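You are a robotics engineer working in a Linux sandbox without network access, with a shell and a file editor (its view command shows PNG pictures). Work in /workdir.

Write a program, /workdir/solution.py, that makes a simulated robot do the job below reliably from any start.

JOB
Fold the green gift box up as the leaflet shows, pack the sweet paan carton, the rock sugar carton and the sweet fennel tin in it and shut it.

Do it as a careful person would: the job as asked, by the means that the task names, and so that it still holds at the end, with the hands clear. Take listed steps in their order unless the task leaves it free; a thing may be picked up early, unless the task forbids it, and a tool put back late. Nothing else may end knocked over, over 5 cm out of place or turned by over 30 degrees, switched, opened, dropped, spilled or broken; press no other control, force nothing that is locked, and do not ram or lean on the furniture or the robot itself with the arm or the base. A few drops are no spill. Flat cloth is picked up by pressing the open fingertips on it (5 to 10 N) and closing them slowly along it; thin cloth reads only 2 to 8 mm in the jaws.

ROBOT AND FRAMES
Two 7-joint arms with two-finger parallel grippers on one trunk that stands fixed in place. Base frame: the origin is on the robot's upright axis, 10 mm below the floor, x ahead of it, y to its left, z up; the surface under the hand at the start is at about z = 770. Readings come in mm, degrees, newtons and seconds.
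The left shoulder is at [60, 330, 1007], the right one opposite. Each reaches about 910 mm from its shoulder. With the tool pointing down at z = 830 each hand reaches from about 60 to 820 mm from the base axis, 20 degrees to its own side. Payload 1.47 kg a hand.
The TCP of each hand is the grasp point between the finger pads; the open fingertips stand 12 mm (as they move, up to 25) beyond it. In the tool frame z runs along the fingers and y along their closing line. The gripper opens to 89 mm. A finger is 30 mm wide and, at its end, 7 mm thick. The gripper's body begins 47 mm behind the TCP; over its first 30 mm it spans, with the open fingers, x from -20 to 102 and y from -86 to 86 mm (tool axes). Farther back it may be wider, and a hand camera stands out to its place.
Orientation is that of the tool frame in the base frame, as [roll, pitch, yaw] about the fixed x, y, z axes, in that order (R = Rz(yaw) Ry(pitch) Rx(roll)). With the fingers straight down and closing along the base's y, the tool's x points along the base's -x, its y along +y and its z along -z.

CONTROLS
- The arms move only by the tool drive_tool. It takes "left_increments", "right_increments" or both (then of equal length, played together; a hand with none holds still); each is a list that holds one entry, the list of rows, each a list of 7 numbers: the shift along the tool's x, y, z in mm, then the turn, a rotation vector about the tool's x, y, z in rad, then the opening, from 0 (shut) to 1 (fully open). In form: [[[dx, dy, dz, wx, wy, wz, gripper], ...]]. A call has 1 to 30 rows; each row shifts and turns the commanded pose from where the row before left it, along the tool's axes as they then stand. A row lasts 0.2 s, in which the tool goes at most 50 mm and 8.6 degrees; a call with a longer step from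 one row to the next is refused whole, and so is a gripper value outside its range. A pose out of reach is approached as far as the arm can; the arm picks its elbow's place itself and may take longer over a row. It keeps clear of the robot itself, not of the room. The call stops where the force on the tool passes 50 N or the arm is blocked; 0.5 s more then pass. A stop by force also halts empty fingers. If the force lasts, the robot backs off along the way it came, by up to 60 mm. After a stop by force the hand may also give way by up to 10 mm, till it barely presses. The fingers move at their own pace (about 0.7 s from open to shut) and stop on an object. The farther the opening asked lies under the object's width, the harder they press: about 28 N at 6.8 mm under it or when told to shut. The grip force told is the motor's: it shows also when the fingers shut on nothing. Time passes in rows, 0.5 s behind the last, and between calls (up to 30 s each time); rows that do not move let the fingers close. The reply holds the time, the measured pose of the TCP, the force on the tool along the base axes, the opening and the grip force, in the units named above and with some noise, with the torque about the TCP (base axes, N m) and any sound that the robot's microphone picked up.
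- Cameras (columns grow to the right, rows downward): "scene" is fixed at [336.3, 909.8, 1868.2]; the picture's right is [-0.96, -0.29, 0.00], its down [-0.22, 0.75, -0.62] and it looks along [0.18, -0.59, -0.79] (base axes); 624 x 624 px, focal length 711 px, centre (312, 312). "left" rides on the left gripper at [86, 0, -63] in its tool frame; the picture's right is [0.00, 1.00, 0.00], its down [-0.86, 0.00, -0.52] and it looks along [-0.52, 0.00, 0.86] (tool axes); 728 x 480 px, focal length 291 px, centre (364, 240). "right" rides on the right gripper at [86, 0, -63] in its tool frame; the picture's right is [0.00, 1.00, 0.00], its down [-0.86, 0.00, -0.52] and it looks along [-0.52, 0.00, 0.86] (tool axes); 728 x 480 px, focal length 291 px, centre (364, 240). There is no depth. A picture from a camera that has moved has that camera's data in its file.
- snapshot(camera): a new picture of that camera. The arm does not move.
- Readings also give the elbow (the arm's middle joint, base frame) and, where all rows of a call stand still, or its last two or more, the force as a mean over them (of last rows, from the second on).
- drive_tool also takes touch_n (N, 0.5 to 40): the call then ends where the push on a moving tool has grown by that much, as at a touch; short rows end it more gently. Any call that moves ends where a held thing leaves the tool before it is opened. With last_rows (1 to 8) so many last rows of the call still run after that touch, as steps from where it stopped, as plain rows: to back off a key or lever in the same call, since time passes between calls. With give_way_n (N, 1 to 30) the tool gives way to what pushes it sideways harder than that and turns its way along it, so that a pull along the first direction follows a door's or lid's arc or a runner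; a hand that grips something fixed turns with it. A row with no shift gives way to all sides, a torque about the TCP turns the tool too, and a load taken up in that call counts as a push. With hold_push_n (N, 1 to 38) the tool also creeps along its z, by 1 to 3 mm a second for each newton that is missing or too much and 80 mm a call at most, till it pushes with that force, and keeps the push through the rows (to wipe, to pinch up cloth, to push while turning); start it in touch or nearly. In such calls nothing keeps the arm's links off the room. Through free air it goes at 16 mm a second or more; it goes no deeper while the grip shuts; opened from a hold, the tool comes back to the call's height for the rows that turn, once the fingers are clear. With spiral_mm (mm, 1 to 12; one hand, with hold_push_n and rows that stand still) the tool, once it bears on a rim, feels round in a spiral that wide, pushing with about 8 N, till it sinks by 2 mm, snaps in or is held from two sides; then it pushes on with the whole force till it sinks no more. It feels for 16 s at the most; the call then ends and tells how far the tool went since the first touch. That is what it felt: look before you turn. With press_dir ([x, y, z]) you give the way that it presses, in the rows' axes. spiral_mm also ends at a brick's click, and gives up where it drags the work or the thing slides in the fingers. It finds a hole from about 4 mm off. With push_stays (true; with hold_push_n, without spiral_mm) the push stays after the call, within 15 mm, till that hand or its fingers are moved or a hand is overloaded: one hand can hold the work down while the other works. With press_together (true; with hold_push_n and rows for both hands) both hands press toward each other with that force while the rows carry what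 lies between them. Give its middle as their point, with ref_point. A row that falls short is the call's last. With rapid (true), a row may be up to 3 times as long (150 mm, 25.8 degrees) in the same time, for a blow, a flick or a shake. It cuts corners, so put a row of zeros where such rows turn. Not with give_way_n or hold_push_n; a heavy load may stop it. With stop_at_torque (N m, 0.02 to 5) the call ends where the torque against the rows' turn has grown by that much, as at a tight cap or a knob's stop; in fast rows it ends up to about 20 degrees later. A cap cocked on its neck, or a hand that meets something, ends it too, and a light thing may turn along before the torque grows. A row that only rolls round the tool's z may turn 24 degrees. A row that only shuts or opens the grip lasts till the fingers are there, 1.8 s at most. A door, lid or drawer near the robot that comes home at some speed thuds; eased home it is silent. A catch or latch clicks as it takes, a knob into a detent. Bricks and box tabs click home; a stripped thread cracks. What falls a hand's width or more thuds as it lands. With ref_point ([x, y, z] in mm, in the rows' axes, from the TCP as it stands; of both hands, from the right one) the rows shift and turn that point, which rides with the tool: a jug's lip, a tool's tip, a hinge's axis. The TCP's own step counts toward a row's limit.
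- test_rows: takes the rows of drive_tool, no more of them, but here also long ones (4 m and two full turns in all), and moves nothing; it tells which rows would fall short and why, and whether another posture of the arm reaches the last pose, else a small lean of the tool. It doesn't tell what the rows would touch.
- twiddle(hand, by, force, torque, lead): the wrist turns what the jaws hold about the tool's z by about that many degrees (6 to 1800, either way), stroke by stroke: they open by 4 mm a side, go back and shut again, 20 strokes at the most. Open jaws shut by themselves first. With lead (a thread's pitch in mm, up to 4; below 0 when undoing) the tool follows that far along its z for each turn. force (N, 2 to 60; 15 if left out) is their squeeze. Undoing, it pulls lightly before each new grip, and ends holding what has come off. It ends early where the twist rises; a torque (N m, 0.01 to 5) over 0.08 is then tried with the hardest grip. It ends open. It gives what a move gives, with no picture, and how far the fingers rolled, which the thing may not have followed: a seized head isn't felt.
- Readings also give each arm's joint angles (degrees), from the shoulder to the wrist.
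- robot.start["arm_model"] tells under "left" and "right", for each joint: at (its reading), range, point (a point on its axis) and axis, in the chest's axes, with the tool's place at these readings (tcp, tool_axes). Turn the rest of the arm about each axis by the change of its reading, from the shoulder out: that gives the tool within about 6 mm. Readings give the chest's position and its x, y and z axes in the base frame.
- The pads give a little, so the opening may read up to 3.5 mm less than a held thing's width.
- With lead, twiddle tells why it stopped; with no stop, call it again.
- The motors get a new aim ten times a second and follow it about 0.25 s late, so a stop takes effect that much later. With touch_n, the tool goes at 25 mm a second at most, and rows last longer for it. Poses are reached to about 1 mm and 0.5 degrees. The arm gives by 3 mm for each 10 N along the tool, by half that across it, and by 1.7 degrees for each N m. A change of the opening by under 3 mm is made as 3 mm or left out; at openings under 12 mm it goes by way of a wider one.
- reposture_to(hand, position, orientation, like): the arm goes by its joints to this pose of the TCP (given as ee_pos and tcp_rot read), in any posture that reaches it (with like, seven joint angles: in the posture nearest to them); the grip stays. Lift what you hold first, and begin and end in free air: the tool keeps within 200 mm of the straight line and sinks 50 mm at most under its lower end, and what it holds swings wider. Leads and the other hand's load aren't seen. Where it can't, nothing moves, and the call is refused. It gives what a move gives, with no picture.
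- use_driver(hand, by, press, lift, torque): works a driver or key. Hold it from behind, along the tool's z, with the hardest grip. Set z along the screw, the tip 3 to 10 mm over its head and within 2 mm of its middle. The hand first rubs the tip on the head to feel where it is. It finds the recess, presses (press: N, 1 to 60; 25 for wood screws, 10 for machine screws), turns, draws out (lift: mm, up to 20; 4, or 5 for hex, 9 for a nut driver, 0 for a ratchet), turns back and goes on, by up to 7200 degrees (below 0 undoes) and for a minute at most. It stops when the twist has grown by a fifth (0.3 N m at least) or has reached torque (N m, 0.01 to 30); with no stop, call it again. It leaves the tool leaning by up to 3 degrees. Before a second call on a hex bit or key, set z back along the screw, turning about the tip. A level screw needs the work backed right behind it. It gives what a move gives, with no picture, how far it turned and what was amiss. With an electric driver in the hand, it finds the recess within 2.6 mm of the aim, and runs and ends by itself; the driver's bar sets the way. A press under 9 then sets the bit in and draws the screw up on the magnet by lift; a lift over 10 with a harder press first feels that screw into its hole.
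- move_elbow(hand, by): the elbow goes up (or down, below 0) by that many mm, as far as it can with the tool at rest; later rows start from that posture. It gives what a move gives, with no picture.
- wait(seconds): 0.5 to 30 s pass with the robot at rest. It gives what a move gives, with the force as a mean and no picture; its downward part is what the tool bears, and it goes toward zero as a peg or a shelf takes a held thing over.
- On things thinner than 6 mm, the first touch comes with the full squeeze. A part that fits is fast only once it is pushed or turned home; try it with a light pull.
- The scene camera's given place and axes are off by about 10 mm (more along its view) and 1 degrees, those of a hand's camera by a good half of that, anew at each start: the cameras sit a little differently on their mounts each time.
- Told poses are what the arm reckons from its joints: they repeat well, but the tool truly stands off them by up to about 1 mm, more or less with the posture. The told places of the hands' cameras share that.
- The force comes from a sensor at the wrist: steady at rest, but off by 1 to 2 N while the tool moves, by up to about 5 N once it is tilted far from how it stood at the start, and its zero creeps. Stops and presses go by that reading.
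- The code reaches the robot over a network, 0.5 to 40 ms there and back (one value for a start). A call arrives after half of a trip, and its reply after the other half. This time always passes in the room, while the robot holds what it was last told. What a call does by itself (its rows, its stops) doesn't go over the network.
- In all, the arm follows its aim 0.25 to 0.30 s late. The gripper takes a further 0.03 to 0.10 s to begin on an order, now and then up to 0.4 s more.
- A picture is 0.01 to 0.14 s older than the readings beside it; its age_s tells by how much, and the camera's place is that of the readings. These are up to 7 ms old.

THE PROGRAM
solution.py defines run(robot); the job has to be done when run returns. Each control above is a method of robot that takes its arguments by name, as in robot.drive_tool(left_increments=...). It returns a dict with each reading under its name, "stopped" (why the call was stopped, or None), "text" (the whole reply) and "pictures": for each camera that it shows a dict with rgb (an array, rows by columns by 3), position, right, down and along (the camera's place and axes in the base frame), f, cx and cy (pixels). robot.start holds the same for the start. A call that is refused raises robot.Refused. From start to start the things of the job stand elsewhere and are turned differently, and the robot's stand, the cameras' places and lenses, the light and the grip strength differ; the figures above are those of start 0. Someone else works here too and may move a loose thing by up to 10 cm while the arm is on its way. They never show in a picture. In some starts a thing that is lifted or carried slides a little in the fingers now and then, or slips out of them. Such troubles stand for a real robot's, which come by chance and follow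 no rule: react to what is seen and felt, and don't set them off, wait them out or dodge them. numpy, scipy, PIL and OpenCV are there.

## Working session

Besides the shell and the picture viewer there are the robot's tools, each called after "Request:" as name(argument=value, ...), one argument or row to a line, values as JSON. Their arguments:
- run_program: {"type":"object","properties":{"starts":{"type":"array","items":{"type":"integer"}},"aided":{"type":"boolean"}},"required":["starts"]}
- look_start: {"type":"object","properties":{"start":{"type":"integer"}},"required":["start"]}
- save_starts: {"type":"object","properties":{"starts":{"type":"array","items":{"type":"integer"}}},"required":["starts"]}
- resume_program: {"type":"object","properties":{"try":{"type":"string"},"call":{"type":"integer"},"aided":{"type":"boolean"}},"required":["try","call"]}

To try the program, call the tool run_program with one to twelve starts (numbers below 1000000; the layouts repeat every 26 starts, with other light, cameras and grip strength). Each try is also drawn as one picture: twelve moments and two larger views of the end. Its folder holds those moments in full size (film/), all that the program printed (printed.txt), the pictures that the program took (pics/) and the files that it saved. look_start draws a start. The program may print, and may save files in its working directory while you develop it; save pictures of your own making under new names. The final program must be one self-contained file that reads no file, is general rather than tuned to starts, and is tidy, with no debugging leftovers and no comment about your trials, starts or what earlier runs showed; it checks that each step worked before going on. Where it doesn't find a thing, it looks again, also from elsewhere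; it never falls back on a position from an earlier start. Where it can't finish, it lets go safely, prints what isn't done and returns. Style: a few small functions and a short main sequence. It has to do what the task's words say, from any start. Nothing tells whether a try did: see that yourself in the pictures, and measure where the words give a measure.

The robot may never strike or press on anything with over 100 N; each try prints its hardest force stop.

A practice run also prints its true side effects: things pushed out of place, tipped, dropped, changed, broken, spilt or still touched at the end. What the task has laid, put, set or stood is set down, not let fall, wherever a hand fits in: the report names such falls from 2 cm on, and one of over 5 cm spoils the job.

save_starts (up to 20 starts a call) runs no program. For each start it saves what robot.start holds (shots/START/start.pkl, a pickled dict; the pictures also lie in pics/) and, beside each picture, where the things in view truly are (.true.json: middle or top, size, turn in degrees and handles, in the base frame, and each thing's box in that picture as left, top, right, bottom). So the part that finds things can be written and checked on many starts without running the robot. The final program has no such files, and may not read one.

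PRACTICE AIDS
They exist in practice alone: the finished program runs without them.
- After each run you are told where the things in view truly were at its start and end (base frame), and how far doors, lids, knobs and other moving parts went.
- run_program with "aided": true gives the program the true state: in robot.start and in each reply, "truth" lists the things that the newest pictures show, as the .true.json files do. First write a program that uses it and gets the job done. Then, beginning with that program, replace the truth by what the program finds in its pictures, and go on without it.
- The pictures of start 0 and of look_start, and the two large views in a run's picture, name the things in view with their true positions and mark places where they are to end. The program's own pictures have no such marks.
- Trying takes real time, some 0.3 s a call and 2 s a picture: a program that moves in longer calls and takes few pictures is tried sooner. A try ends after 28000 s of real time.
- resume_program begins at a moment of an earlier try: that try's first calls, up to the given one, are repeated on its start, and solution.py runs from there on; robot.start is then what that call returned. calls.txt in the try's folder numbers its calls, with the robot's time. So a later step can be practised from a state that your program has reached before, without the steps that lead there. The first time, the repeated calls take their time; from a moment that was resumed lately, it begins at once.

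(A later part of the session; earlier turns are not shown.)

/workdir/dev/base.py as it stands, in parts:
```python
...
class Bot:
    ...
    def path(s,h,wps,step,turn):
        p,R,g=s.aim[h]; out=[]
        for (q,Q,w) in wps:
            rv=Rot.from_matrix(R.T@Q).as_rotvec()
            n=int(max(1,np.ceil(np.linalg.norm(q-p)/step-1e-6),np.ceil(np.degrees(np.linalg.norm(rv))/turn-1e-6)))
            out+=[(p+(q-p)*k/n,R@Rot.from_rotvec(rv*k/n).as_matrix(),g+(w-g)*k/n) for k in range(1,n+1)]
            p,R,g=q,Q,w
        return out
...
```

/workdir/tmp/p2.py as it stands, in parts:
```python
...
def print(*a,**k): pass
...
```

View /workdir/tmp/bm.png

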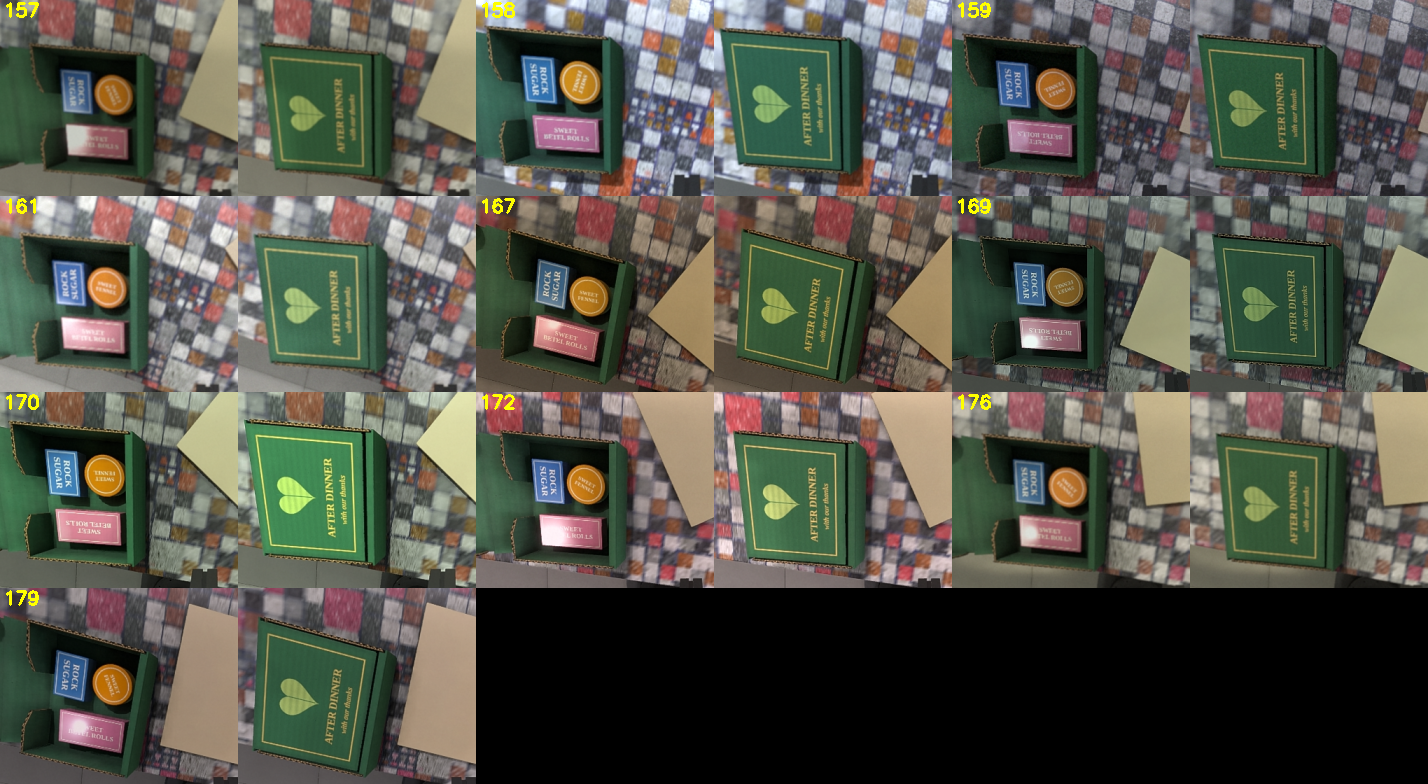

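```bash
cd /workdir; cat > tmp/seq.py <<'E'
"""sequence of pictures: P = a pair (look), l/r = single"""
import sys,glob,os
for d in sorted(glob.glob(f'runs/{int(sys.argv[1]):03d}_*')):
    fs=[(int(os.path.basename(f)[:3]),os.path.basename(f)[4]) for f in sorted(glob.glob(d+'/pics/*t.png'))][2:]
    o='';i=0
    while i<len(fs):
        if i+1<len(fs) and fs[i][1]=='l' and fs[i+1]==(fs[i][0]+1,'r'): o+='P'; i+=2
        else: o+=f'{fs[i][1]}'+(str(fs[i][0]) if fs[i][0]>100 else ''); i+=1
    print(d[5:],o)
E
python3 tmp/seq.py 63; python3 tmp/seq.py 62
```

```text
063_start157 PlllrPPPPPPPPPPPPPPr323r326Pr342r345Pr353r357Pr374r378PP
063_start158 PlllrPPPPPPPPPPPPPPPPr339r342Pr358r361Pr377r380PP
063_start159 PlllrPPPPPPPPPPPPPPr320r324Pr339r343Pr358r362PP
063_start161 PlllrPPPPPPPPPPPPPPPr331r334Pr350r353Pr369r372PP
063_start167 PlllrPPPPPPPPPPPPPPr319r323Pr338l342Pr357r360PP
063_start169 PlllrPPPPPPPPPPPPPPr326r329Pr345r348Pr364r367PP
063_start170 PlllrPPPPPPPPPPPPPPr329r332Pr348r351Pr367r370PP
063_start172 PlllrPPPPPPPPPPPPPPr315r318Pr336r339Pr355r358PP
063_start176 PlllrPPPPPPPPPPPPPPr317r320Pr336l340Pr358r361PP
063_start179 PlllrPPPPPPPPPPPPPPPr327l330Pr339l342Pr360l363Pr379l382PP
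062_start108 PlllrPPPPPPPPPPPPPPr315r318Pr334r337Pr353r356PP
062_start111 PlllrPPPPPPPl217r219PPPPPr310r314Pr329r333Pr351r354PP
062_start112 PlllrPPPPPPPPPPPPPr302r305Pr321r324Pr340r343PP
062_start116 PlllrPPPPPPPPPPPPPPPr332r335Pr351r354Pr370r373PP
062_start119 PlllrPPPPPPPPPPPPPPPPr356r359Pr375r378Pr386r389Pr405r408PP
062_start120 PlllrPPPPPPPPPPPPPPr319r322Pr340r343Pr359r362PP
062_start123 PlllrPPPPPPPPPPPPPr304r307Pr323r326Pr342r345PP
062_start127 PlllrPPPPPPPPPPPPPPPr323l326Pr342l345Pr361l364PP
062_start130 PlllrPPPPPPPPPPPPPr322r325Pr341r344Pr360r363PP
062_start131 PlllrPPPPPPPPPPPPPPPr341r344Pr360r363Pr379r382PP
```

```bash
cd /workdir; cat > tmp/mo.py <<'E'
import sys,glob,cv2,numpy as np
rows=[]
for spec in sys.argv[1:]:
    d,ns=spec.split(':'); r=[]
    for n in ns.split(','):
        f=glob.glob(f'runs/{d}/pics/{n}_*.png')[0]; t=cv2.resize(cv2.imread(f),None,fx=.5,fy=.5,interpolation=cv2.INTER_AREA)
        cv2.putText(t,d[9:]+' '+n,(3,16),0,0.5,(0,255,255),2); r.append(t)
    while len(r)<4: r.append(r[0]*0)
    rows.append(np.hstack(r))
cv2.imwrite('tmp/bm.png',np.vstack(rows))
E
python3 tmp/mo.py 063_start157:342,345,353,357 063_start179:327,330,339,342
```

```text
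(no output)
```

View /workdir/tmp/bm.png

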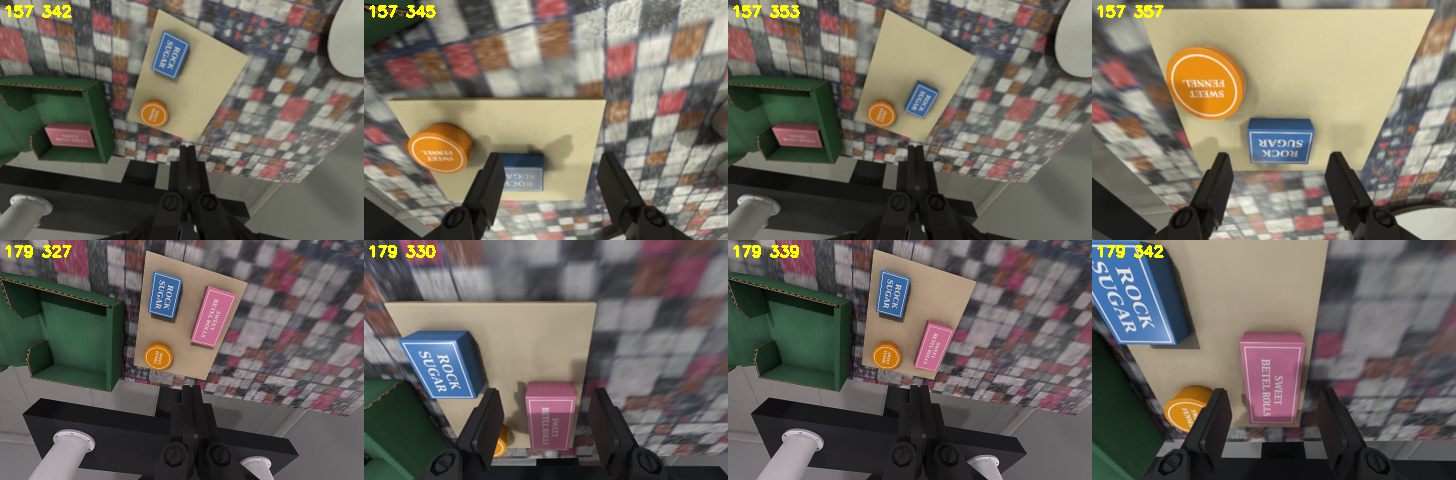

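Request:
run_program(
  starts=[182,186,188,189,190,191,192,194],
)

```text
start 182: the program ran to its end; ended at 633 s after 337 calls; force stops 0; side effects: none; picture: runs/064_start182/film.png
truly, at the start (base frame, mm): green gift box middle [576.0, 217.0, 771.0], turned 59.0 degrees; sweet paan carton middle [433.0, -111.0, 788.0], turned 23.0 degrees; green gift box inside top [574.0, 218.0, 773.0], turned 59.0 degrees; rock sugar carton middle [451.0, -192.0, 788.0], turned 23.0 degrees; sweet fennel tin middle [547.0, -142.0, 788.0], turned 23.0 degrees; sweets board middle [481.0, -134.0, 774.0], turned 23.0 degrees; green gift box left lid wing middle [363.0, 232.0, 771.0], turned to 0.0 degrees (shut 90.0, open 0.0); green gift box lid middle [415.0, 312.0, 771.0], turned to -0.0 degrees (shut 90.0, open 0.0); green gift box left back ear middle [439.0, 174.0, 771.0], turned to 0.0 degrees (shut 90.0, open 0.0); green gift box back wall middle [493.0, 266.0, 771.0], turned to -0.0 degrees (shut 90.0, open 0.0); green gift box lid flap middle [340.0, 356.0, 771.0], turned to 0.0 degrees (shut 90.0, open 0.0); green gift box right lid wing middle [461.0, 396.0, 771.0], turned to 0.0 degrees (shut 90.0, open 0.0); green gift box left side middle [521.0, 125.0, 771.0], turned to -0.0 degrees (shut 90.0, open 0.0); green gift box right back ear middle [547.0, 357.0, 771.0], turned to 0.0 degrees (shut 90.0, open 0.0); green gift box left front ear middle [605.0, 76.0, 771.0], turned to -0.0 degrees (shut 90.0, open 0.0); green gift box right side middle [630.0, 308.0, 771.0], turned to -0.0 degrees (shut 90.0, open 0.0)
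truly, at the end (base frame, mm): green gift box middle [478.0, 146.0, 771.0], turned 10.0 degrees; green gift box inside top [478.0, 148.0, 773.0], turned 10.0 degrees; green gift box wall top middle [490.0, 79.0, 820.0], turned to 91.5 degrees (shut 90.0, open 0.0); green gift box front wall middle [490.0, 75.0, 796.0], turned to 89.4 degrees (shut 90.0, open 0.0); green gift box lid flap middle [488.0, 87.0, 800.0], turned to 87.1 degrees (shut 90.0, open 0.0); green gift box inner wall middle [489.0, 82.0, 796.0], turned to 87.7 degrees (shut 90.0, open 0.0); green gift box back wall middle [466.0, 218.0, 796.0], turned to 87.4 degrees (shut 90.0, open 0.0); green gift box right front ear middle [541.0, 88.0, 796.0], turned to 89.6 degrees (shut 90.0, open 0.0); sweets board middle [481.0, -134.0, 774.0], turned 23.0 degrees; green gift box lid middle [477.0, 153.0, 820.0], turned to 92.5 degrees (shut 90.0, open 0.0); green gift box left lid wing middle [401.0, 137.0, 802.0], turned to 89.1 degrees (shut 90.0, open 0.0); green gift box left side middle [398.0, 132.0, 796.0], turned to 89.5 degrees (shut 90.0, open 0.0); green gift box right lid wing middle [554.0, 163.0, 802.0], turned to 89.3 degrees (shut 90.0, open 0.0); green gift box right side middle [559.0, 160.0, 796.0], turned to 89.6 degrees (shut 90.0, open 0.0); steel cup of fennel seeds middle [765.0, -94.0, 790.0], turned -95.0 degrees; steel cup of cardamom pods middle [793.0, -181.0, 790.0], turned -95.0 degrees
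truly, parts that move: green gift box left lid wing turns from 90 (shut) to 0 (open) degrees: 0 at the start, 0 to 160.8 on the way, 89.1 at the end; green gift box lid turns from 90 (shut) to 0 (open) degrees: -0 at the start, -0.3 to 92.5 on the way, 92.5 at the end; green gift box left back ear turns from 90 (shut) to 0 (open) degrees: 0 at the start, -34.2 to 168.8 on the way, 89.4 at the end; green gift box back wall turns from 90 (shut) to 0 (open) degrees: -0 at the start, -0.8 to 90.5 on the way, 87.4 at the end; green gift box lid flap turns from 90 (shut) to 0 (open) degrees: 0 at the start, 0 to 103.1 on the way, 87.1 at the end; green gift box right lid wing turns from 90 (shut) to 0 (open) degrees: 0 at the start, 0 to 161.7 on the way, 89.3 at the end; green gift box left side turns from 90 (shut) to 0 (open) degrees: -0 at the start, -0 to 148.3 on the way, 89.5 at the end; green gift box right back ear turns from 90 (shut) to 0 (open) degrees: 0 at the start, -27.9 to 167 on the way, 89.4 at the end
The gift box is folded, packed and shut.

start 186: the program ran to its end; ended at 678 s after 365 calls; force stops 0; side effects: none; picture: runs/064_start186/film.png
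truly, at the start (base frame, mm): green gift box middle [539.0, 257.0, 767.0], turned -111.0 degrees; sweet paan carton middle [548.0, -78.0, 784.0], turned 9.0 degrees; green gift box inside top [541.0, 256.0, 769.0], turned -111.0 degrees; rock sugar carton middle [545.0, -161.0, 784.0], turned 9.0 degrees; sweet fennel tin middle [651.0, -135.0, 784.0], turned 9.0 degrees; green gift box right front ear middle [410.0, 194.0, 767.0], turned to -0.0 degrees (shut 90.0, open 0.0); green gift box front wall middle [450.0, 292.0, 767.0], turned to -0.0 degrees (shut 90.0, open 0.0); green gift box right side middle [501.0, 158.0, 767.0], turned to -0.0 degrees (shut 90.0, open 0.0); green gift box wall top middle [424.0, 302.0, 767.0], turned to -0.0 degrees (shut 90.0, open 0.0); green gift box inner wall middle [398.0, 312.0, 767.0], turned to 0.0 degrees (shut 90.0, open 0.0); green gift box right back ear middle [590.0, 123.0, 767.0], turned to 0.0 degrees (shut 90.0, open 0.0); green gift box left front ear middle [487.0, 391.0, 767.0], turned to -0.0 degrees (shut 90.0, open 0.0); green gift box back wall middle [629.0, 222.0, 767.0], turned to -0.0 degrees (shut 90.0, open 0.0); green gift box left side middle [578.0, 356.0, 767.0], turned to -0.0 degrees (shut 90.0, open 0.0); green gift box left back ear middle [667.0, 320.0, 767.0], turned to 0.0 degrees (shut 90.0, open 0.0); green gift box right lid wing middle [682.0, 98.0, 767.0], turned to 0.0 degrees (shut 90.0, open 0.0)
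truly, at the end (base frame, mm): green gift box inside top [476.0, 147.0, 769.0], turned 10.0 degrees; green gift box wall top middle [488.0, 78.0, 816.0], turned to 91.2 degrees (shut 90.0, open 0.0); green gift box front wall middle [489.0, 74.0, 792.0], turned to 89.4 degrees (shut 90.0, open 0.0); green gift box lid flap middle [487.0, 86.0, 795.0], turned to 86.7 degrees (shut 90.0, open 0.0); green gift box inner wall middle [488.0, 81.0, 792.0], turned to 88.0 degrees (shut 90.0, open 0.0); green gift box back wall middle [463.0, 217.0, 792.0], turned to 87.4 degrees (shut 90.0, open 0.0); green gift box right front ear middle [540.0, 87.0, 792.0], turned to 89.6 degrees (shut 90.0, open 0.0); green gift box lid middle [475.0, 152.0, 816.0], turned to 92.9 degrees (shut 90.0, open 0.0); green gift box left lid wing middle [399.0, 136.0, 797.0], turned to 88.6 degrees (shut 90.0, open 0.0); green gift box left side middle [396.0, 131.0, 792.0], turned to 89.3 degrees (shut 90.0, open 0.0); sweets board middle [589.0, -112.0, 770.0], turned 9.0 degrees; green gift box right lid wing middle [552.0, 163.0, 797.0], turned to 87.9 degrees (shut 90.0, open 0.0); green gift box right side middle [557.0, 160.0, 792.0], turned to 89.8 degrees (shut 90.0, open 0.0); steel cup of fennel seeds middle [787.0, -104.0, 786.0], turned -92.0 degrees; fresh betel leaf middle [751.0, 602.0, 770.0], its own corners [[725.0, 547.0, 770.0], [783.0, 551.0, 770.0], [757.0, 668.0, 770.0], [754.0, 667.0, 770.0]], 100% lying open; steel cup of cardamom pods middle [819.0, -190.0, 786.0], turned -92.0 degrees
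truly, parts that move: green gift box right front ear turns from 90 (shut) to 0 (open) degrees: -0 at the start, -30.8 to 167.8 on the way, 89.6 at the end; green gift box front wall turns from 90 (shut) to 0 (open) degrees: -0 at the start, -0 to 90.6 on the way, 89.4 at the end; green gift box right side turns from 90 (shut) to 0 (open) degrees: -0 at the start, -0 to 147.5 on the way, 89.8 at the end; green gift box wall top turns from 90 (shut) to 0 (open) degrees: -0 at the start, -0 to 92.7 on the way, 91.2 at the end; green gift box inner wall turns from 90 (shut) to 0 (open) degrees: 0 at the start, 0 to 122.3 on the way, 88 at the end; green gift box right back ear turns from 90 (shut) to 0 (open) degrees: 0 at the start, -30.7 to 167.1 on the way, 89.4 at the end; green gift box left front ear turns from 90 (shut) to 0 (open) degrees: -0 at the start, -27.9 to 169.2 on the way, 89.6 at the end; green gift box back wall turns from 90 (shut) to 0 (open) degrees: -0 at the start, -0.7 to 90.5 on the way, 87.4 at the end
The gift box is folded, packed and shut.

start 188: the program ran to its end; ended at 680 s after 349 calls; force stops 0; side effects: none; picture: runs/064_start188/film.png
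truly, at the start (base frame, mm): green gift box middle [684.0, 100.0, 753.0], turned 29.0 degrees; sweet paan carton middle [530.0, -213.0, 770.0], turned 52.0 degrees; green gift box inside top [683.0, 102.0, 755.0], turned 29.0 degrees; rock sugar carton middle [585.0, -275.0, 770.0], turned 52.0 degrees; sweet fennel tin middle [644.0, -184.0, 770.0], turned 52.0 degrees; sweets board middle [583.0, -210.0, 756.0], turned 52.0 degrees; green gift box left back ear middle [545.0, 133.0, 753.0], turned to 0.0 degrees (shut 90.0, open 0.0); green gift box left lid wing middle [509.0, 221.0, 753.0], turned to 0.0 degrees (shut 90.0, open 0.0); green gift box left side middle [591.0, 49.0, 753.0], turned to -0.0 degrees (shut 90.0, open 0.0); green gift box left front ear middle [638.0, -36.0, 753.0], turned to -0.0 degrees (shut 90.0, open 0.0); green gift box back wall middle [638.0, 184.0, 753.0], turned to -0.0 degrees (shut 90.0, open 0.0); green gift box lid middle [594.0, 264.0, 753.0], turned to 0.0 degrees (shut 90.0, open 0.0); side plate middle [788.0, -462.0, 762.0], turned -92.0 degrees
truly, at the end (base frame, mm): green gift box middle [523.0, 107.0, 753.0], turned 10.0 degrees; green gift box inside top [522.0, 109.0, 755.0], turned 10.0 degrees; green gift box wall top middle [534.0, 40.0, 802.0], turned to 91.9 degrees (shut 90.0, open 0.0); green gift box front wall middle [535.0, 36.0, 778.0], turned to 89.4 degrees (shut 90.0, open 0.0); green gift box lid flap middle [533.0, 48.0, 782.0], turned to 87.0 degrees (shut 90.0, open 0.0); green gift box inner wall middle [534.0, 43.0, 778.0], turned to 87.2 degrees (shut 90.0, open 0.0); green gift box back wall middle [510.0, 179.0, 778.0], turned to 87.4 degrees (shut 90.0, open 0.0); green gift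 box right front ear middle [586.0, 49.0, 778.0], turned to 89.6 degrees (shut 90.0, open 0.0); green gift box lid middle [521.0, 114.0, 802.0], turned to 92.6 degrees (shut 90.0, open 0.0); green gift box left lid wing middle [446.0, 98.0, 784.0], turned to 90.9 degrees (shut 90.0, open 0.0); green gift box left side middle [442.0, 93.0, 778.0], turned to 89.6 degrees (shut 90.0, open 0.0); sweets board middle [578.0, -207.0, 756.0], turned 51.0 degrees; green gift box right lid wing middle [598.0, 124.0, 784.0], turned to 90.5 degrees (shut 90.0, open 0.0); green gift box right side middle [603.0, 121.0, 778.0], turned to 89.7 degrees (shut 90.0, open 0.0); steel cup of fennel seeds middle [869.0, -180.0, 772.0], turned -92.0 degrees; fresh betel leaf middle [838.0, 526.0, 756.0], its own corners [[812.0, 471.0, 756.0], [870.0, 474.0, 756.0], [844.0, 591.0, 756.0], [841.0, 591.0, 756.0]], 100% lying open
truly, parts that move: green gift box left back ear turns from 90 (shut) to 0 (open) degrees: 0 at the start, -30.1 to 167.9 on the way, 89.4 at the end; green gift box left lid wing turns from 90 (shut) to 0 (open) degrees: 0 at the start, 0 to 163.4 on the way, 90.9 at the end; green gift box left side turns from 90 (shut) to 0 (open) degrees: -0 at the start, -0 to 147.4 on the way, 89.6 at the end; green gift box left front ear turns from 90 (shut) to 0 (open) degrees: -0 at the start, -30.1 to 167.7 on the way, 89.6 at the end; green gift box back wall turns from 90 (shut) to 0 (open) degrees: -0 at the start, -0.8 to 90.5 on the way, 87.4 at the end; green gift box lid turns from 90 (shut) to 0 (open) degrees: 0 at the start, -0.3 to 92.6 on the way, 92.6 at the end; green gift box lid flap turns from 90 (shut) to 0 (open) degrees: 0 at the start, 0 to 104.2 on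 the way, 87 at the end; green gift box right lid wing turns from 90 (shut) to 0 (open) degrees: 0 at the start, 0 to 163.5 on the way, 90.5 at the end
The gift box is folded, packed and shut.

start 189: the program ran to its end; ended at 627 s after 334 calls; force stops 0; side effects: none; picture: runs/064_start189/film.png
truly, at the start (base frame, mm): green gift box middle [542.0, 253.0, 761.0], turned 58.0 degrees; sweet paan carton middle [498.0, -138.0, 778.0], turned -138.0 degrees; green gift box inside top [540.0, 254.0, 763.0], turned 58.0 degrees; rock sugar carton middle [454.0, -67.0, 778.0], turned -138.0 degrees; sweet fennel tin middle [380.0, -147.0, 778.0], turned -138.0 degrees; green gift box left back ear middle [405.0, 213.0, 761.0], turned to 0.0 degrees (shut 90.0, open 0.0); green gift box left lid wing middle [330.0, 271.0, 761.0], turned to 0.0 degrees (shut 90.0, open 0.0); green gift box back wall middle [460.0, 303.0, 761.0], turned to -0.0 degrees (shut 90.0, open 0.0); green gift box left side middle [486.0, 162.0, 761.0], turned to -0.0 degrees (shut 90.0, open 0.0); green gift box lid middle [383.0, 351.0, 761.0], turned to -0.0 degrees (shut 90.0, open 0.0); sweets board middle [445.0, -132.0, 764.0], turned -138.0 degrees; green gift box lid flap middle [309.0, 396.0, 761.0], turned to 0.0 degrees (shut 90.0, open 0.0); green gift box right back ear middle [516.0, 393.0, 761.0], turned to 0.0 degrees (shut 90.0, open 0.0); green gift box right lid wing middle [430.0, 434.0, 761.0], turned to 0.0 degrees (shut 90.0, open 0.0); green gift box left front ear middle [569.0, 111.0, 761.0], turned to -0.0 degrees (shut 90.0, open 0.0); green gift box right side middle [598.0, 343.0, 761.0], turned to -0.0 degrees (shut 90.0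, open 0.0)
truly, at the end (base frame, mm): green gift box inside top [477.0, 147.0, 763.0], turned 10.0 degrees; green gift box wall top middle [490.0, 78.0, 810.0], turned to 90.8 degrees (shut 90.0, open 0.0); green gift box front wall middle [490.0, 75.0, 786.0], turned to 89.4 degrees (shut 90.0, open 0.0); green gift box lid flap middle [488.0, 86.0, 789.0], turned to 86.6 degrees (shut 90.0, open 0.0); green gift box inner wall middle [489.0, 82.0, 786.0], turned to 88.4 degrees (shut 90.0, open 0.0); green gift box back wall middle [464.0, 217.0, 786.0], turned to 87.4 degrees (shut 90.0, open 0.0); green gift box right front ear middle [541.0, 87.0, 786.0], turned to 89.6 degrees (shut 90.0, open 0.0); sweets board middle [445.0, -132.0, 764.0], turned -138.0 degrees; green gift box lid middle [476.0, 152.0, 810.0], turned to 93.1 degrees (shut 90.0, open 0.0); green gift box left lid wing middle [401.0, 136.0, 791.0], turned to 90.1 degrees (shut 90.0, open 0.0); green gift box left side middle [397.0, 130.0, 786.0], turned to 89.3 degrees (shut 90.0, open 0.0); green gift box right lid wing middle [553.0, 164.0, 791.0], turned to 88.0 degrees (shut 90.0, open 0.0); green gift box right side middle [558.0, 160.0, 786.0], turned to 89.9 degrees (shut 90.0, open 0.0); steel cup of fennel seeds middle [731.0, -131.0, 780.0], turned -94.0 degrees; fresh betel leaf middle [721.0, 576.0, 764.0], its own corners [[693.0, 521.0, 764.0], [751.0, 523.0, 764.0], [729.0, 641.0, 764.0], [726.0, 641.0, 764.0]], 100% lying open; steel cup of cardamom pods middle [760.0, -218.0, 780.0], turned -94.0 degrees
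truly, parts that move: green gift box left back ear turns from 90 (shut) to 0 (open) degrees: 0 at the start, -32.3 to 168.4 on the way, 89.4 at the end; green gift box left lid wing turns from 90 (shut) to 0 (open) degrees: 0 at the start, 0 to 162.6 on the way, 90.1 at the end; green gift box back wall turns from 90 (shut) to 0 (open) degrees: -0 at the start, -0.3 to 90.5 on the way, 87.4 at the end; green gift box left side turns from 90 (shut) to 0 (open) degrees: -0 at the start, -0 to 147.9 on the way, 89.3 at the end; green gift box lid turns from 90 (shut) to 0 (open) degrees: -0 at the start, -0.3 to 93.1 on the way, 93.1 at the end; green gift box lid flap turns from 90 (shut) to 0 (open) degrees: 0 at the start, 0 to 106 on the way, 86.6 at the end; green gift box right back ear turns from 90 (shut) to 0 (open) degrees: 0 at the start, -28.2 to 166.8 on the way, 89.4 at the end; green gift box right lid wing turns from 90 (shut) to 0 (open) degrees: 0 at the start, 0 to 159.1 on the way, 88 at the end
The gift box is folded, packed and shut.

start 190: the program ran to its end; ended at 649 s after 336 calls; force stops 0; side effects: none; picture: runs/064_start190/film.png
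truly, at the start (base frame, mm): green gift box middle [594.0, 138.0, 756.0], turned 28.0 degrees; sweet paan carton middle [519.0, -241.0, 773.0], turned -174.0 degrees; green gift box inside top [593.0, 140.0, 758.0], turned 28.0 degrees; rock sugar carton middle [525.0, -158.0, 773.0], turned -174.0 degrees; sweet fennel tin middle [419.0, -179.0, 773.0], turned -174.0 degrees; green gift box left back ear middle [456.0, 173.0, 756.0], turned to 0.0 degrees (shut 90.0, open 0.0); green gift box left lid wing middle [420.0, 261.0, 756.0], turned to 0.0 degrees (shut 90.0, open 0.0); green gift box left side middle [500.0, 88.0, 756.0], turned to -0.0 degrees (shut 90.0, open 0.0); green gift box back wall middle [549.0, 223.0, 756.0], turned to -0.0 degrees (shut 90.0, open 0.0); green gift box lid middle [506.0, 304.0, 756.0], turned to 0.0 degrees (shut 90.0, open 0.0); green gift box lid flap middle [465.0, 380.0, 756.0], turned to 0.0 degrees (shut 90.0, open 0.0); sweets board middle [480.0, -204.0, 759.0], turned -174.0 degrees; green gift box left front ear middle [546.0, 2.0, 756.0], turned to -0.0 degrees (shut 90.0, open 0.0); green gift box right lid wing middle [589.0, 351.0, 756.0], turned to 0.0 degrees (shut 90.0, open 0.0); green gift box right back ear middle [643.0, 273.0, 756.0], turned to 0.0 degrees (shut 90.0, open 0.0); green gift box front wall middle [639.0, 53.0, 756.0], turned to -0.0 degrees (shut 90.0, open 0.0)
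truly, at the end (base frame, mm): green gift box inside top [477.0, 150.0, 758.0], turned 10.0 degrees; green gift box wall top middle [489.0, 81.0, 805.0], turned to 91.2 degrees (shut 90.0, open 0.0); green gift box front wall middle [490.0, 78.0, 781.0], turned to 89.4 degrees (shut 90.0, open 0.0); green gift box lid flap middle [488.0, 89.0, 784.0], turned to 86.6 degrees (shut 90.0, open 0.0); green gift box inner wall middle [488.0, 85.0, 781.0], turned to 88.0 degrees (shut 90.0, open 0.0); green gift box back wall middle [465.0, 220.0, 781.0], turned to 87.4 degrees (shut 90.0, open 0.0); green gift box right front ear middle [541.0, 90.0, 781.0], turned to 89.6 degrees (shut 90.0, open 0.0); green gift box lid middle [476.0, 156.0, 805.0], turned to 93.0 degrees (shut 90.0, open 0.0); green gift box left lid wing middle [400.0, 140.0, 786.0], turned to 89.8 degrees (shut 90.0, open 0.0); green gift box left side middle [397.0, 135.0, 781.0], turned to 89.5 degrees (shut 90.0, open 0.0); green gift box right lid wing middle [553.0, 166.0, 786.0], turned to 88.2 degrees (shut 90.0, open 0.0); sweets board middle [480.0, -204.0, 759.0], turned -174.0 degrees; green gift box right side middle [558.0, 163.0, 781.0], turned to 89.7 degrees (shut 90.0, open 0.0); steel cup of fennel seeds middle [766.0, -174.0, 775.0], turned -95.0 degrees; fresh betel leaf middle [766.0, 534.0, 759.0], its own corners [[737.0, 479.0, 759.0], [795.0, 481.0, 760.0], [775.0, 598.0, 759.0], [772.0, 598.0, 759.0]], 100% lying open
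truly, parts that move: green gift box left back ear turns from 90 (shut) to 0 (open) degrees: 0 at the start, -33.1 to 169.5 on the way, 89.4 at the end; green gift box left lid wing turns from 90 (shut) to 0 (open) degrees: 0 at the start, 0 to 161.4 on the way, 89.8 at the end; green gift box left side turns from 90 (shut) to 0 (open) degrees: -0 at the start, -0 to 148.1 on the way, 89.5 at the end; green gift box back wall turns from 90 (shut) to 0 (open) degrees: -0 at the start, -0.8 to 90.5 on the way, 87.4 at the end; green gift box lid turns from 90 (shut) to 0 (open) degrees: 0 at the start, -0.6 to 93 on the way, 93 at the end; green gift box lid flap turns from 90 (shut) to 0 (open) degrees: 0 at the start, 0 to 105.1 on the way, 86.6 at the end; green gift box left front ear turns from 90 (shut) to 0 (open) degrees: -0 at the start, -33.2 to 167.1 on the way, 89.6 at the end; green gift box right lid wing turns from 90 (shut) to 0 (open) degrees: 0 at the start, 0 to 159.3 on the way, 88.2 at the end
The gift box is folded, packed and shut.

start 191: the program ran to its end; ended at 678 s after 355 calls; force stops 1, the hardest at 50 N; side effects: none; picture: runs/064_start191/film.png
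truly, at the start (base frame, mm): green gift box middle [563.0, 159.0, 759.0], turned -2.0 degrees; sweet paan carton middle [508.0, -202.0, 776.0], turned 73.0 degrees; green gift box inside top [563.0, 161.0, 761.0], turned -2.0 degrees; rock sugar carton middle [582.0, -240.0, 776.0], turned 73.0 degrees; sweet fennel tin middle [604.0, -134.0, 776.0], turned 73.0 degrees; sweets board middle [556.0, -180.0, 762.0], turned 73.0 degrees; green gift box left side middle [457.0, 163.0, 759.0], turned to -0.0 degrees (shut 90.0, open 0.0); green gift box left front ear middle [453.0, 66.0, 759.0], turned to -0.0 degrees (shut 90.0, open 0.0); green gift box left back ear middle [461.0, 259.0, 759.0], turned to 0.0 degrees (shut 90.0, open 0.0); green gift box front wall middle [559.0, 63.0, 759.0], turned to -0.0 degrees (shut 90.0, open 0.0); green gift box back wall middle [567.0, 255.0, 759.0], turned to -0.0 degrees (shut 90.0, open 0.0); green gift box wall top middle [558.0, 35.0, 759.0], turned to -0.0 degrees (shut 90.0, open 0.0); green gift box left lid wing middle [475.0, 353.0, 759.0], turned to 0.0 degrees (shut 90.0, open 0.0); green gift box inner wall middle [557.0, 7.0, 759.0], turned to 0.0 degrees (shut 90.0, open 0.0); green gift box lid middle [571.0, 346.0, 759.0], turned to 0.0 degrees (shut 90.0, open 0.0); green gift box right side middle [669.0, 155.0, 759.0], turned to -0.0 degrees (shut 90.0, open 0.0)
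truly, at the end (base frame, mm): green gift box middle [498.0, 132.0, 759.0], turned 10.0 degrees; green gift box inside top [497.0, 133.0, 761.0], turned 10.0 degrees; green gift box wall top middle [509.0, 64.0, 808.0], turned to 91.6 degrees (shut 90.0, open 0.0); green gift box front wall middle [510.0, 61.0, 784.0], turned to 89.4 degrees (shut 90.0, open 0.0); green gift box lid flap middle [508.0, 72.0, 788.0], turned to 87.1 degrees (shut 90.0, open 0.0); green gift box inner wall middle [509.0, 68.0, 784.0], turned to 87.6 degrees (shut 90.0, open 0.0); green gift box back wall middle [485.0, 203.0, 784.0], turned to 87.4 degrees (shut 90.0, open 0.0); green gift box right front ear middle [561.0, 73.0, 784.0], turned to 89.6 degrees (shut 90.0, open 0.0); green gift box lid middle [496.0, 139.0, 808.0], turned to 92.5 degrees (shut 90.0, open 0.0); green gift box left lid wing middle [422.0, 123.0, 790.0], turned to 92.4 degrees (shut 90.0, open 0.0); green gift box left side middle [417.0, 118.0, 784.0], turned to 89.5 degrees (shut 90.0, open 0.0); sweets board middle [556.0, -180.0, 762.0], turned 73.0 degrees; green gift box right lid wing middle [573.0, 149.0, 790.0], turned to 90.3 degrees (shut 90.0, open 0.0); green gift box right side middle [578.0, 146.0, 784.0], turned to 89.9 degrees (shut 90.0, open 0.0); steel cup of fennel seeds middle [846.0, -74.0, 778.0], turned -92.0 degrees
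truly, parts that move: green gift box left side turns from 90 (shut) to 0 (open) degrees: -0 at the start, -0 to 148.3 on the way, 89.5 at the end; green gift box left front ear turns from 90 (shut) to 0 (open) degrees: -0 at the start, -33.9 to 167.4 on the way, 89.6 at the end; green gift box left back ear turns from 90 (shut) to 0 (open) degrees: 0 at the start, -33.8 to 166.8 on the way, 89.4 at the end; green gift box front wall turns from 90 (shut) to 0 (open) degrees: -0 at the start, -0 to 90.6 on the way, 89.4 at the end; green gift box back wall turns from 90 (shut) to 0 (open) degrees: -0 at the start, -0.3 to 90.5 on the way, 87.4 at the end; green gift box wall top turns from 90 (shut) to 0 (open) degrees: -0 at the start, -0 to 93.1 on the way, 91.6 at the end; green gift box left lid wing turns from 90 (shut) to 0 (open) degrees: 0 at the start, 0 to 166.6 on the way, 92.4 at the end; green gift box inner wall turns from 90 (shut) to 0 (open) degrees: 0 at the start, 0 to 122.1 on the way, 87.6 at the end
The gift box is folded, packed and shut.

start 192: the program ran to its end; ended at 710 s after 380 calls; force stops 0; side effects: none; picture: runs/064_start192/film.png
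truly, at the start (base frame, mm): green gift box middle [585.0, 132.0, 756.0], turned 4.0 degrees; sweet paan carton middle [601.0, -133.0, 773.0], turned -53.0 degrees; green gift box inside top [585.0, 133.0, 757.0], turned 4.0 degrees; rock sugar carton middle [526.0, -170.0, 772.0], turned -53.0 degrees; sweet fennel tin middle [599.0, -250.0, 772.0], turned -53.0 degrees; sweets board middle [590.0, -185.0, 758.0], turned -53.0 degrees; green gift box left back ear middle [472.0, 219.0, 756.0], turned to 0.0 degrees (shut 90.0, open 0.0); green gift box left side middle [479.0, 124.0, 756.0], turned to -0.0 degrees (shut 90.0, open 0.0); green gift box left lid wing middle [475.0, 314.0, 756.0], turned to 0.0 degrees (shut 90.0, open 0.0); green gift box back wall middle [577.0, 228.0, 756.0], turned to -0.0 degrees (shut 90.0, open 0.0); green gift box left front ear middle [487.0, 26.0, 756.0], turned to -0.0 degrees (shut 90.0, open 0.0); green gift box lid middle [570.0, 318.0, 756.0], turned to 0.0 degrees (shut 90.0, open 0.0); green gift box inner wall middle [597.0, -19.0, 756.0], turned to 0.0 degrees (shut 90.0, open 0.0); green gift box wall top middle [594.0, 8.0, 756.0], turned to -0.0 degrees (shut 90.0, open 0.0); green gift box front wall middle [592.0, 36.0, 756.0], turned to -0.0 degrees (shut 90.0, open 0.0); green gift box lid flap middle [564.0, 405.0, 756.0], turned to 0.0 degrees (shut 90.0, open 0.0)
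truly, at the end (base frame, mm): green gift box inside top [536.0, 88.0, 757.0], turned 10.0 degrees; green gift box wall top middle [548.0, 19.0, 805.0], turned to 94.8 degrees (shut 90.0, open 0.0); green gift box lid flap middle [547.0, 27.0, 787.0], turned to 87.7 degrees (shut 90.0, open 0.0); green gift box front wall middle [549.0, 16.0, 781.0], turned to 89.4 degrees (shut 90.0, open 0.0); green gift box inner wall middle [547.0, 23.0, 780.0], turned to 84.3 degrees (shut 90.0, open 0.0); green gift box back wall middle [524.0, 158.0, 781.0], turned to 87.3 degrees (shut 90.0, open 0.0); green gift box right front ear middle [600.0, 28.0, 780.0], turned to 89.6 degrees (shut 90.0, open 0.0); sweets board middle [590.0, -185.0, 758.0], turned -53.0 degrees; green gift box lid middle [535.0, 94.0, 806.0], turned to 91.8 degrees (shut 90.0, open 0.0); green gift box left lid wing middle [460.0, 77.0, 787.0], turned to 90.1 degrees (shut 90.0, open 0.0); green gift box left side middle [456.0, 73.0, 781.0], turned to 89.8 degrees (shut 90.0, open 0.0); green gift box right lid wing middle [612.0, 104.0, 787.0], turned to 87.9 degrees (shut 90.0, open 0.0); green gift box right side middle [617.0, 100.0, 781.0], turned to 89.9 degrees (shut 90.0, open 0.0); steel cup of fennel seeds middle [889.0, -169.0, 774.0], turned -91.0 degrees
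truly, parts that move: green gift box left back ear turns from 90 (shut) to 0 (open) degrees: 0 at the start, -37.9 to 171.2 on the way, 89.4 at the end; green gift box left side turns from 90 (shut) to 0 (open) degrees: -0 at the start, -0 to 149.2 on the way, 89.8 at the end; green gift box left lid wing turns from 90 (shut) to 0 (open) degrees: 0 at the start, 0 to 162.8 on the way, 90.1 at the end; green gift box back wall turns from 90 (shut) to 0 (open) degrees: -0 at the start, -0.6 to 90.5 on the way, 87.3 at the end; green gift box left front ear turns from 90 (shut) to 0 (open) degrees: -0 at the start, -37.9 to 168.4 on the way, 89.6 at the end; green gift box lid turns from 90 (shut) to 0 (open) degrees: 0 at the start, -0.3 to 91.8 on the way, 91.8 at the end; green gift box inner wall turns from 90 (shut) to 0 (open) degrees: 0 at the start, 0 to 109 on the way, 84.3 at the end; green gift box wall top turns from 90 (shut) to 0 (open) degrees: -0 at the start, -0 to 97.3 on the way, 94.8 at the end
The gift box is folded, packed and shut.

start 194: the program ran to its end; ended at 678 s after 360 calls; force stops 0; side effects: none; picture: runs/064_start194/film.png
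truly, at the start (base frame, mm): green gift box middle [584.0, 288.0, 753.0], turned 6.0 degrees; sweet paan carton middle [560.0, -171.0, 770.0], turned 152.0 degrees; green gift box inside top [583.0, 290.0, 755.0], turned 6.0 degrees; rock sugar carton middle [612.0, -105.0, 770.0], turned 152.0 degrees; sweet fennel tin middle [512.0, -63.0, 770.0], turned 152.0 degrees; sweets board middle [548.0, -119.0, 756.0], turned 152.0 degrees; green gift box left front ear middle [487.0, 181.0, 753.0], turned to -0.0 degrees (shut 90.0, open 0.0); green gift box left side middle [478.0, 278.0, 753.0], turned to -0.0 degrees (shut 90.0, open 0.0); green gift box left back ear middle [469.0, 373.0, 753.0], turned to 0.0 degrees (shut 90.0, open 0.0); green gift box front wall middle [593.0, 192.0, 753.0], turned to -0.0 degrees (shut 90.0, open 0.0); green gift box wall top middle [596.0, 164.0, 753.0], turned to -0.0 degrees (shut 90.0, open 0.0); green gift box inner wall middle [598.0, 137.0, 753.0], turned to 0.0 degrees (shut 90.0, open 0.0); green gift box back wall middle [574.0, 384.0, 753.0], turned to -0.0 degrees (shut 90.0, open 0.0); green gift box left lid wing middle [470.0, 468.0, 753.0], turned to 0.0 degrees (shut 90.0, open 0.0); green gift box right front ear middle [699.0, 201.0, 753.0], turned to -0.0 degrees (shut 90.0, open 0.0); green gift box right side middle [689.0, 298.0, 753.0], turned to -0.0 degrees (shut 90.0, open 0.0)
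truly, at the end (base frame, mm): green gift box inside top [474.0, 148.0, 755.0], turned 10.0 degrees; green gift box wall top middle [486.0, 79.0, 803.0], turned to 90.2 degrees (shut 90.0, open 0.0); green gift box front wall middle [486.0, 76.0, 778.0], turned to 89.4 degrees (shut 90.0, open 0.0); green gift box inner wall middle [485.0, 83.0, 778.0], turned to 89.0 degrees (shut 90.0, open 0.0); green gift box lid flap middle [484.0, 87.0, 779.0], turned to 86.5 degrees (shut 90.0, open 0.0); green gift box back wall middle [461.0, 218.0, 778.0], turned to 88.0 degrees (shut 90.0, open 0.0); green gift box right front ear middle [537.0, 88.0, 778.0], turned to 89.6 degrees (shut 90.0, open 0.0); sweets board middle [548.0, -119.0, 756.0], turned 152.0 degrees; green gift box lid middle [473.0, 153.0, 801.0], turned to 93.3 degrees (shut 90.0, open 0.0); green gift box left lid wing middle [397.0, 137.0, 782.0], turned to 88.7 degrees (shut 90.0, open 0.0); green gift box left side middle [393.0, 132.0, 778.0], turned to 89.4 degrees (shut 90.0, open 0.0); green gift box right lid wing middle [550.0, 164.0, 782.0], turned to 88.3 degrees (shut 90.0, open 0.0); green gift box right side middle [554.0, 161.0, 778.0], turned to 90.0 degrees (shut 90.0, open 0.0); steel cup of fennel seeds middle [810.0, -53.0, 772.0], turned -88.0 degrees
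truly, parts that move: green gift box left front ear turns from 90 (shut) to 0 (open) degrees: -0 at the start, -30.8 to 166.2 on the way, 89.6 at the end; green gift box left side turns from 90 (shut) to 0 (open) degrees: -0 at the start, -0 to 147.5 on the way, 89.4 at the end; green gift box left back ear turns from 90 (shut) to 0 (open) degrees: 0 at the start, -30.8 to 172 on the way, 89.4 at the end; green gift box front wall turns from 90 (shut) to 0 (open) degrees: -0 at the start, -0 to 90.6 on the way, 89.4 at the end; green gift box wall top turns from 90 (shut) to 0 (open) degrees: -0 at the start, -0 to 91.6 on the way, 90.2 at the end; green gift box inner wall turns from 90 (shut) to 0 (open) degrees: 0 at the start, 0 to 122.2 on the way, 89 at the end; green gift box back wall turns from 90 (shut) to 0 (open) degrees: -0 at the start, -0.9 to 90.5 on the way, 88 at the end; green gift box left lid wing turns from 90 (shut) to 0 (open) degrees: 0 at the start, 0 to 159.6 on the way, 88.7 at the end
The gift box is folded, packed and shut.
```

```bash
cd /workdir; python3 tmp/seq.py 64; grep -v "s drive_tool$\|s snapshot$\|s reposture_to$" runs/064_start191/calls.txt; python3 - <<'E'
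for s in (191,192,194):
    L=[l.split() for l in open(f'runs/064_start{s}/calls.txt')]; t=0; o=[]; 
    for l in L:
        if l[3]=='snapshot':
            if o and o[-1][0]!='\n': o.append(f'\n[{l[0]}]')
        else: o.append(('R' if l[3][0]=='r' else '')+f'{float(l[1])-t:.1f}')
        t=float(l[1])
    x=' '.join(o).split('\n')
    print(s); print('\n'.join(k for k in x if len(k)>60 and (s==191 or len(k)<150)))
E
python3 tmp/bm.py runs/064_start188 760 right 15 31 "[(583,-210,52),(578,-207,51)]"
```

```text
064_start182 PlllrPPPPPPPPPPPPPr306r309Pr325r328Pr344r347PP
064_start186 PlllrPPPPPPPPPPPPPPr320r323Pr339r342Pr356r359Pr375r378PP
064_start188 PlllrPPPPPPPPPPPPPr304r307Pr321r324Pr340r343Pr359r362PP
064_start189 PlllrPPPPPPPPPPPPPr307r310Pr326r329Pr345r348PP
064_start190 PlllrPPPPPPPPPPPPPr308r311l323r325r327r330Pr346r349PP
064_start191 PlllrPPPPPPPPPPPPPPPr328r331Pr347r350Pr366r369PP
064_start192 PlllrPPPPPPPPPPPPPPPPr350r353Pr369r372Pr388r390r392r395PP
064_start194 PlllrPPPPPPPPPPPPPPPr332r335Pr351r354Pr370r373PP
191
[50] 3.6 1.0 0.7 1.3 2.8 1.0 0.7 0.7 1.5 0.9 3.1 2.5 5.1 4.1 2.1 3.7 2.4 1.9 1.1 3.2 4.8 2.3 1.9 1.1 2.5 2.5 1.5 2.7 1.9 
[91] 3.0 0.9 0.7 1.1 2.1 0.9 1.0 1.5 0.9 0.9 3.1 2.3 5.1 4.2 2.2 4.5 2.3 1.9 1.1 2.5 4.8 2.3 2.6 1.2 2.6 1.9 1.5 2.1 1.1 
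[132] 3.3 0.9 0.9 1.3 4.1 0.9 0.9 1.5 0.9 0.9 3.1 2.3 2.8 1.3 4.5 4.9 2.7 0.9 1.3 1.5 1.7 1.7 1.1 1.1 1.1 1.1 1.1 1.1 1.3 1.3 1.1 2.7 3.9 1.1 0.7 1.7 3.1 2.0 1.9 1.5 
[209] 3.6 1.1 0.9 1.7 3.1 1.7 1.6 2.0 1.4 3.6 2.4 4.9 2.7 2.6 4.4 1.5 1.2 2.0 3.3 2.6 3.6 1.6 2.4 2.6 1.3 2.6 1.3 
[238] 3.4 1.0 0.7 1.3 2.6 1.0 0.9 2.0 3.1 1.7 4.5 2.1 2.1 2.4 1.7 2.3 1.3 
[333] 4.9 0.9 0.9 0.7 6.5 1.3 1.7 0.9 4.7 0.7 1.9 1.6 1.1 0.7 6.1 2.1 3.1 2.1 3.5 
192
[53] 3.6 0.9 0.8 1.3 2.8 0.9 0.7 0.8 1.5 1.0 0.9 3.2 3.3 5.1 4.2 2.3 4.5 2.4 1.9 1.2 2.6 4.8 3.1 2.0 1.1 2.5 2.6 1.3 2.8 1.1 
[95] 3.1 0.9 0.7 1.4 2.1 1.0 0.7 0.8 1.5 1.0 0.9 3.1 2.2 5.1 4.2 2.3 4.5 3.1 2.0 1.1 2.7 4.8 2.3 1.9 1.2 2.5 2.2 1.3 2.2 1.1 
[228] 3.6 1.1 1.0 1.7 2.6 0.9 0.8 0.7 1.7 1.0 3.1 2.8 4.3 2.1 2.2 4.3 1.0 0.7 0.8 1.5 3.1 1.9 3.0 1.1 2.1 2.2 1.4 2.6 2.1 
[259] 3.4 0.9 0.8 1.3 2.6 0.9 1.1 0.7 1.5 3.2 1.7 4.6 2.1 2.2 2.3 1.7 2.4 1.3 
[359] 4.8 1.0 0.9 0.8 6.5 1.4 1.6 1.0 4.7 0.8 1.9 2.5 1.1 6.1 1.4 3.1 2.2 3.5 
194
[51] 3.6 1.0 0.9 1.3 2.9 1.0 0.7 0.7 1.6 0.9 3.1 2.4 5.1 4.2 2.2 4.6 3.1 1.9 1.2 2.5 4.7 2.4 1.9 1.1 2.6 2.7 1.5 2.7 1.2 
[92] 3.1 0.9 0.8 0.7 1.2 2.2 1.0 0.7 1.6 0.9 3.1 2.5 5.2 4.1 2.3 4.5 3.1 2.0 1.1 2.7 4.7 2.4 1.9 1.1 2.7 1.9 1.4 2.1 1.2 
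[212] 3.8 1.2 0.7 1.5 2.8 0.9 0.8 0.7 1.5 3.4 1.9 4.4 2.1 2.1 3.6 0.9 0.7 0.8 1.5 3.2 1.7 2.9 1.2 1.9 2.2 1.4 2.8 1.3 
[242] 3.8 1.2 0.7 1.3 2.8 0.9 0.9 1.6 3.1 1.8 4.5 2.2 2.2 2.6 1.7 2.8 1.3 
[337] 4.9 0.9 1.0 6.5 1.3 1.7 1.0 4.7 0.7 2.0 1.5 1.2 0.7 0.7 0.8 6.1 1.5 3.1 2.2 3.5 
```

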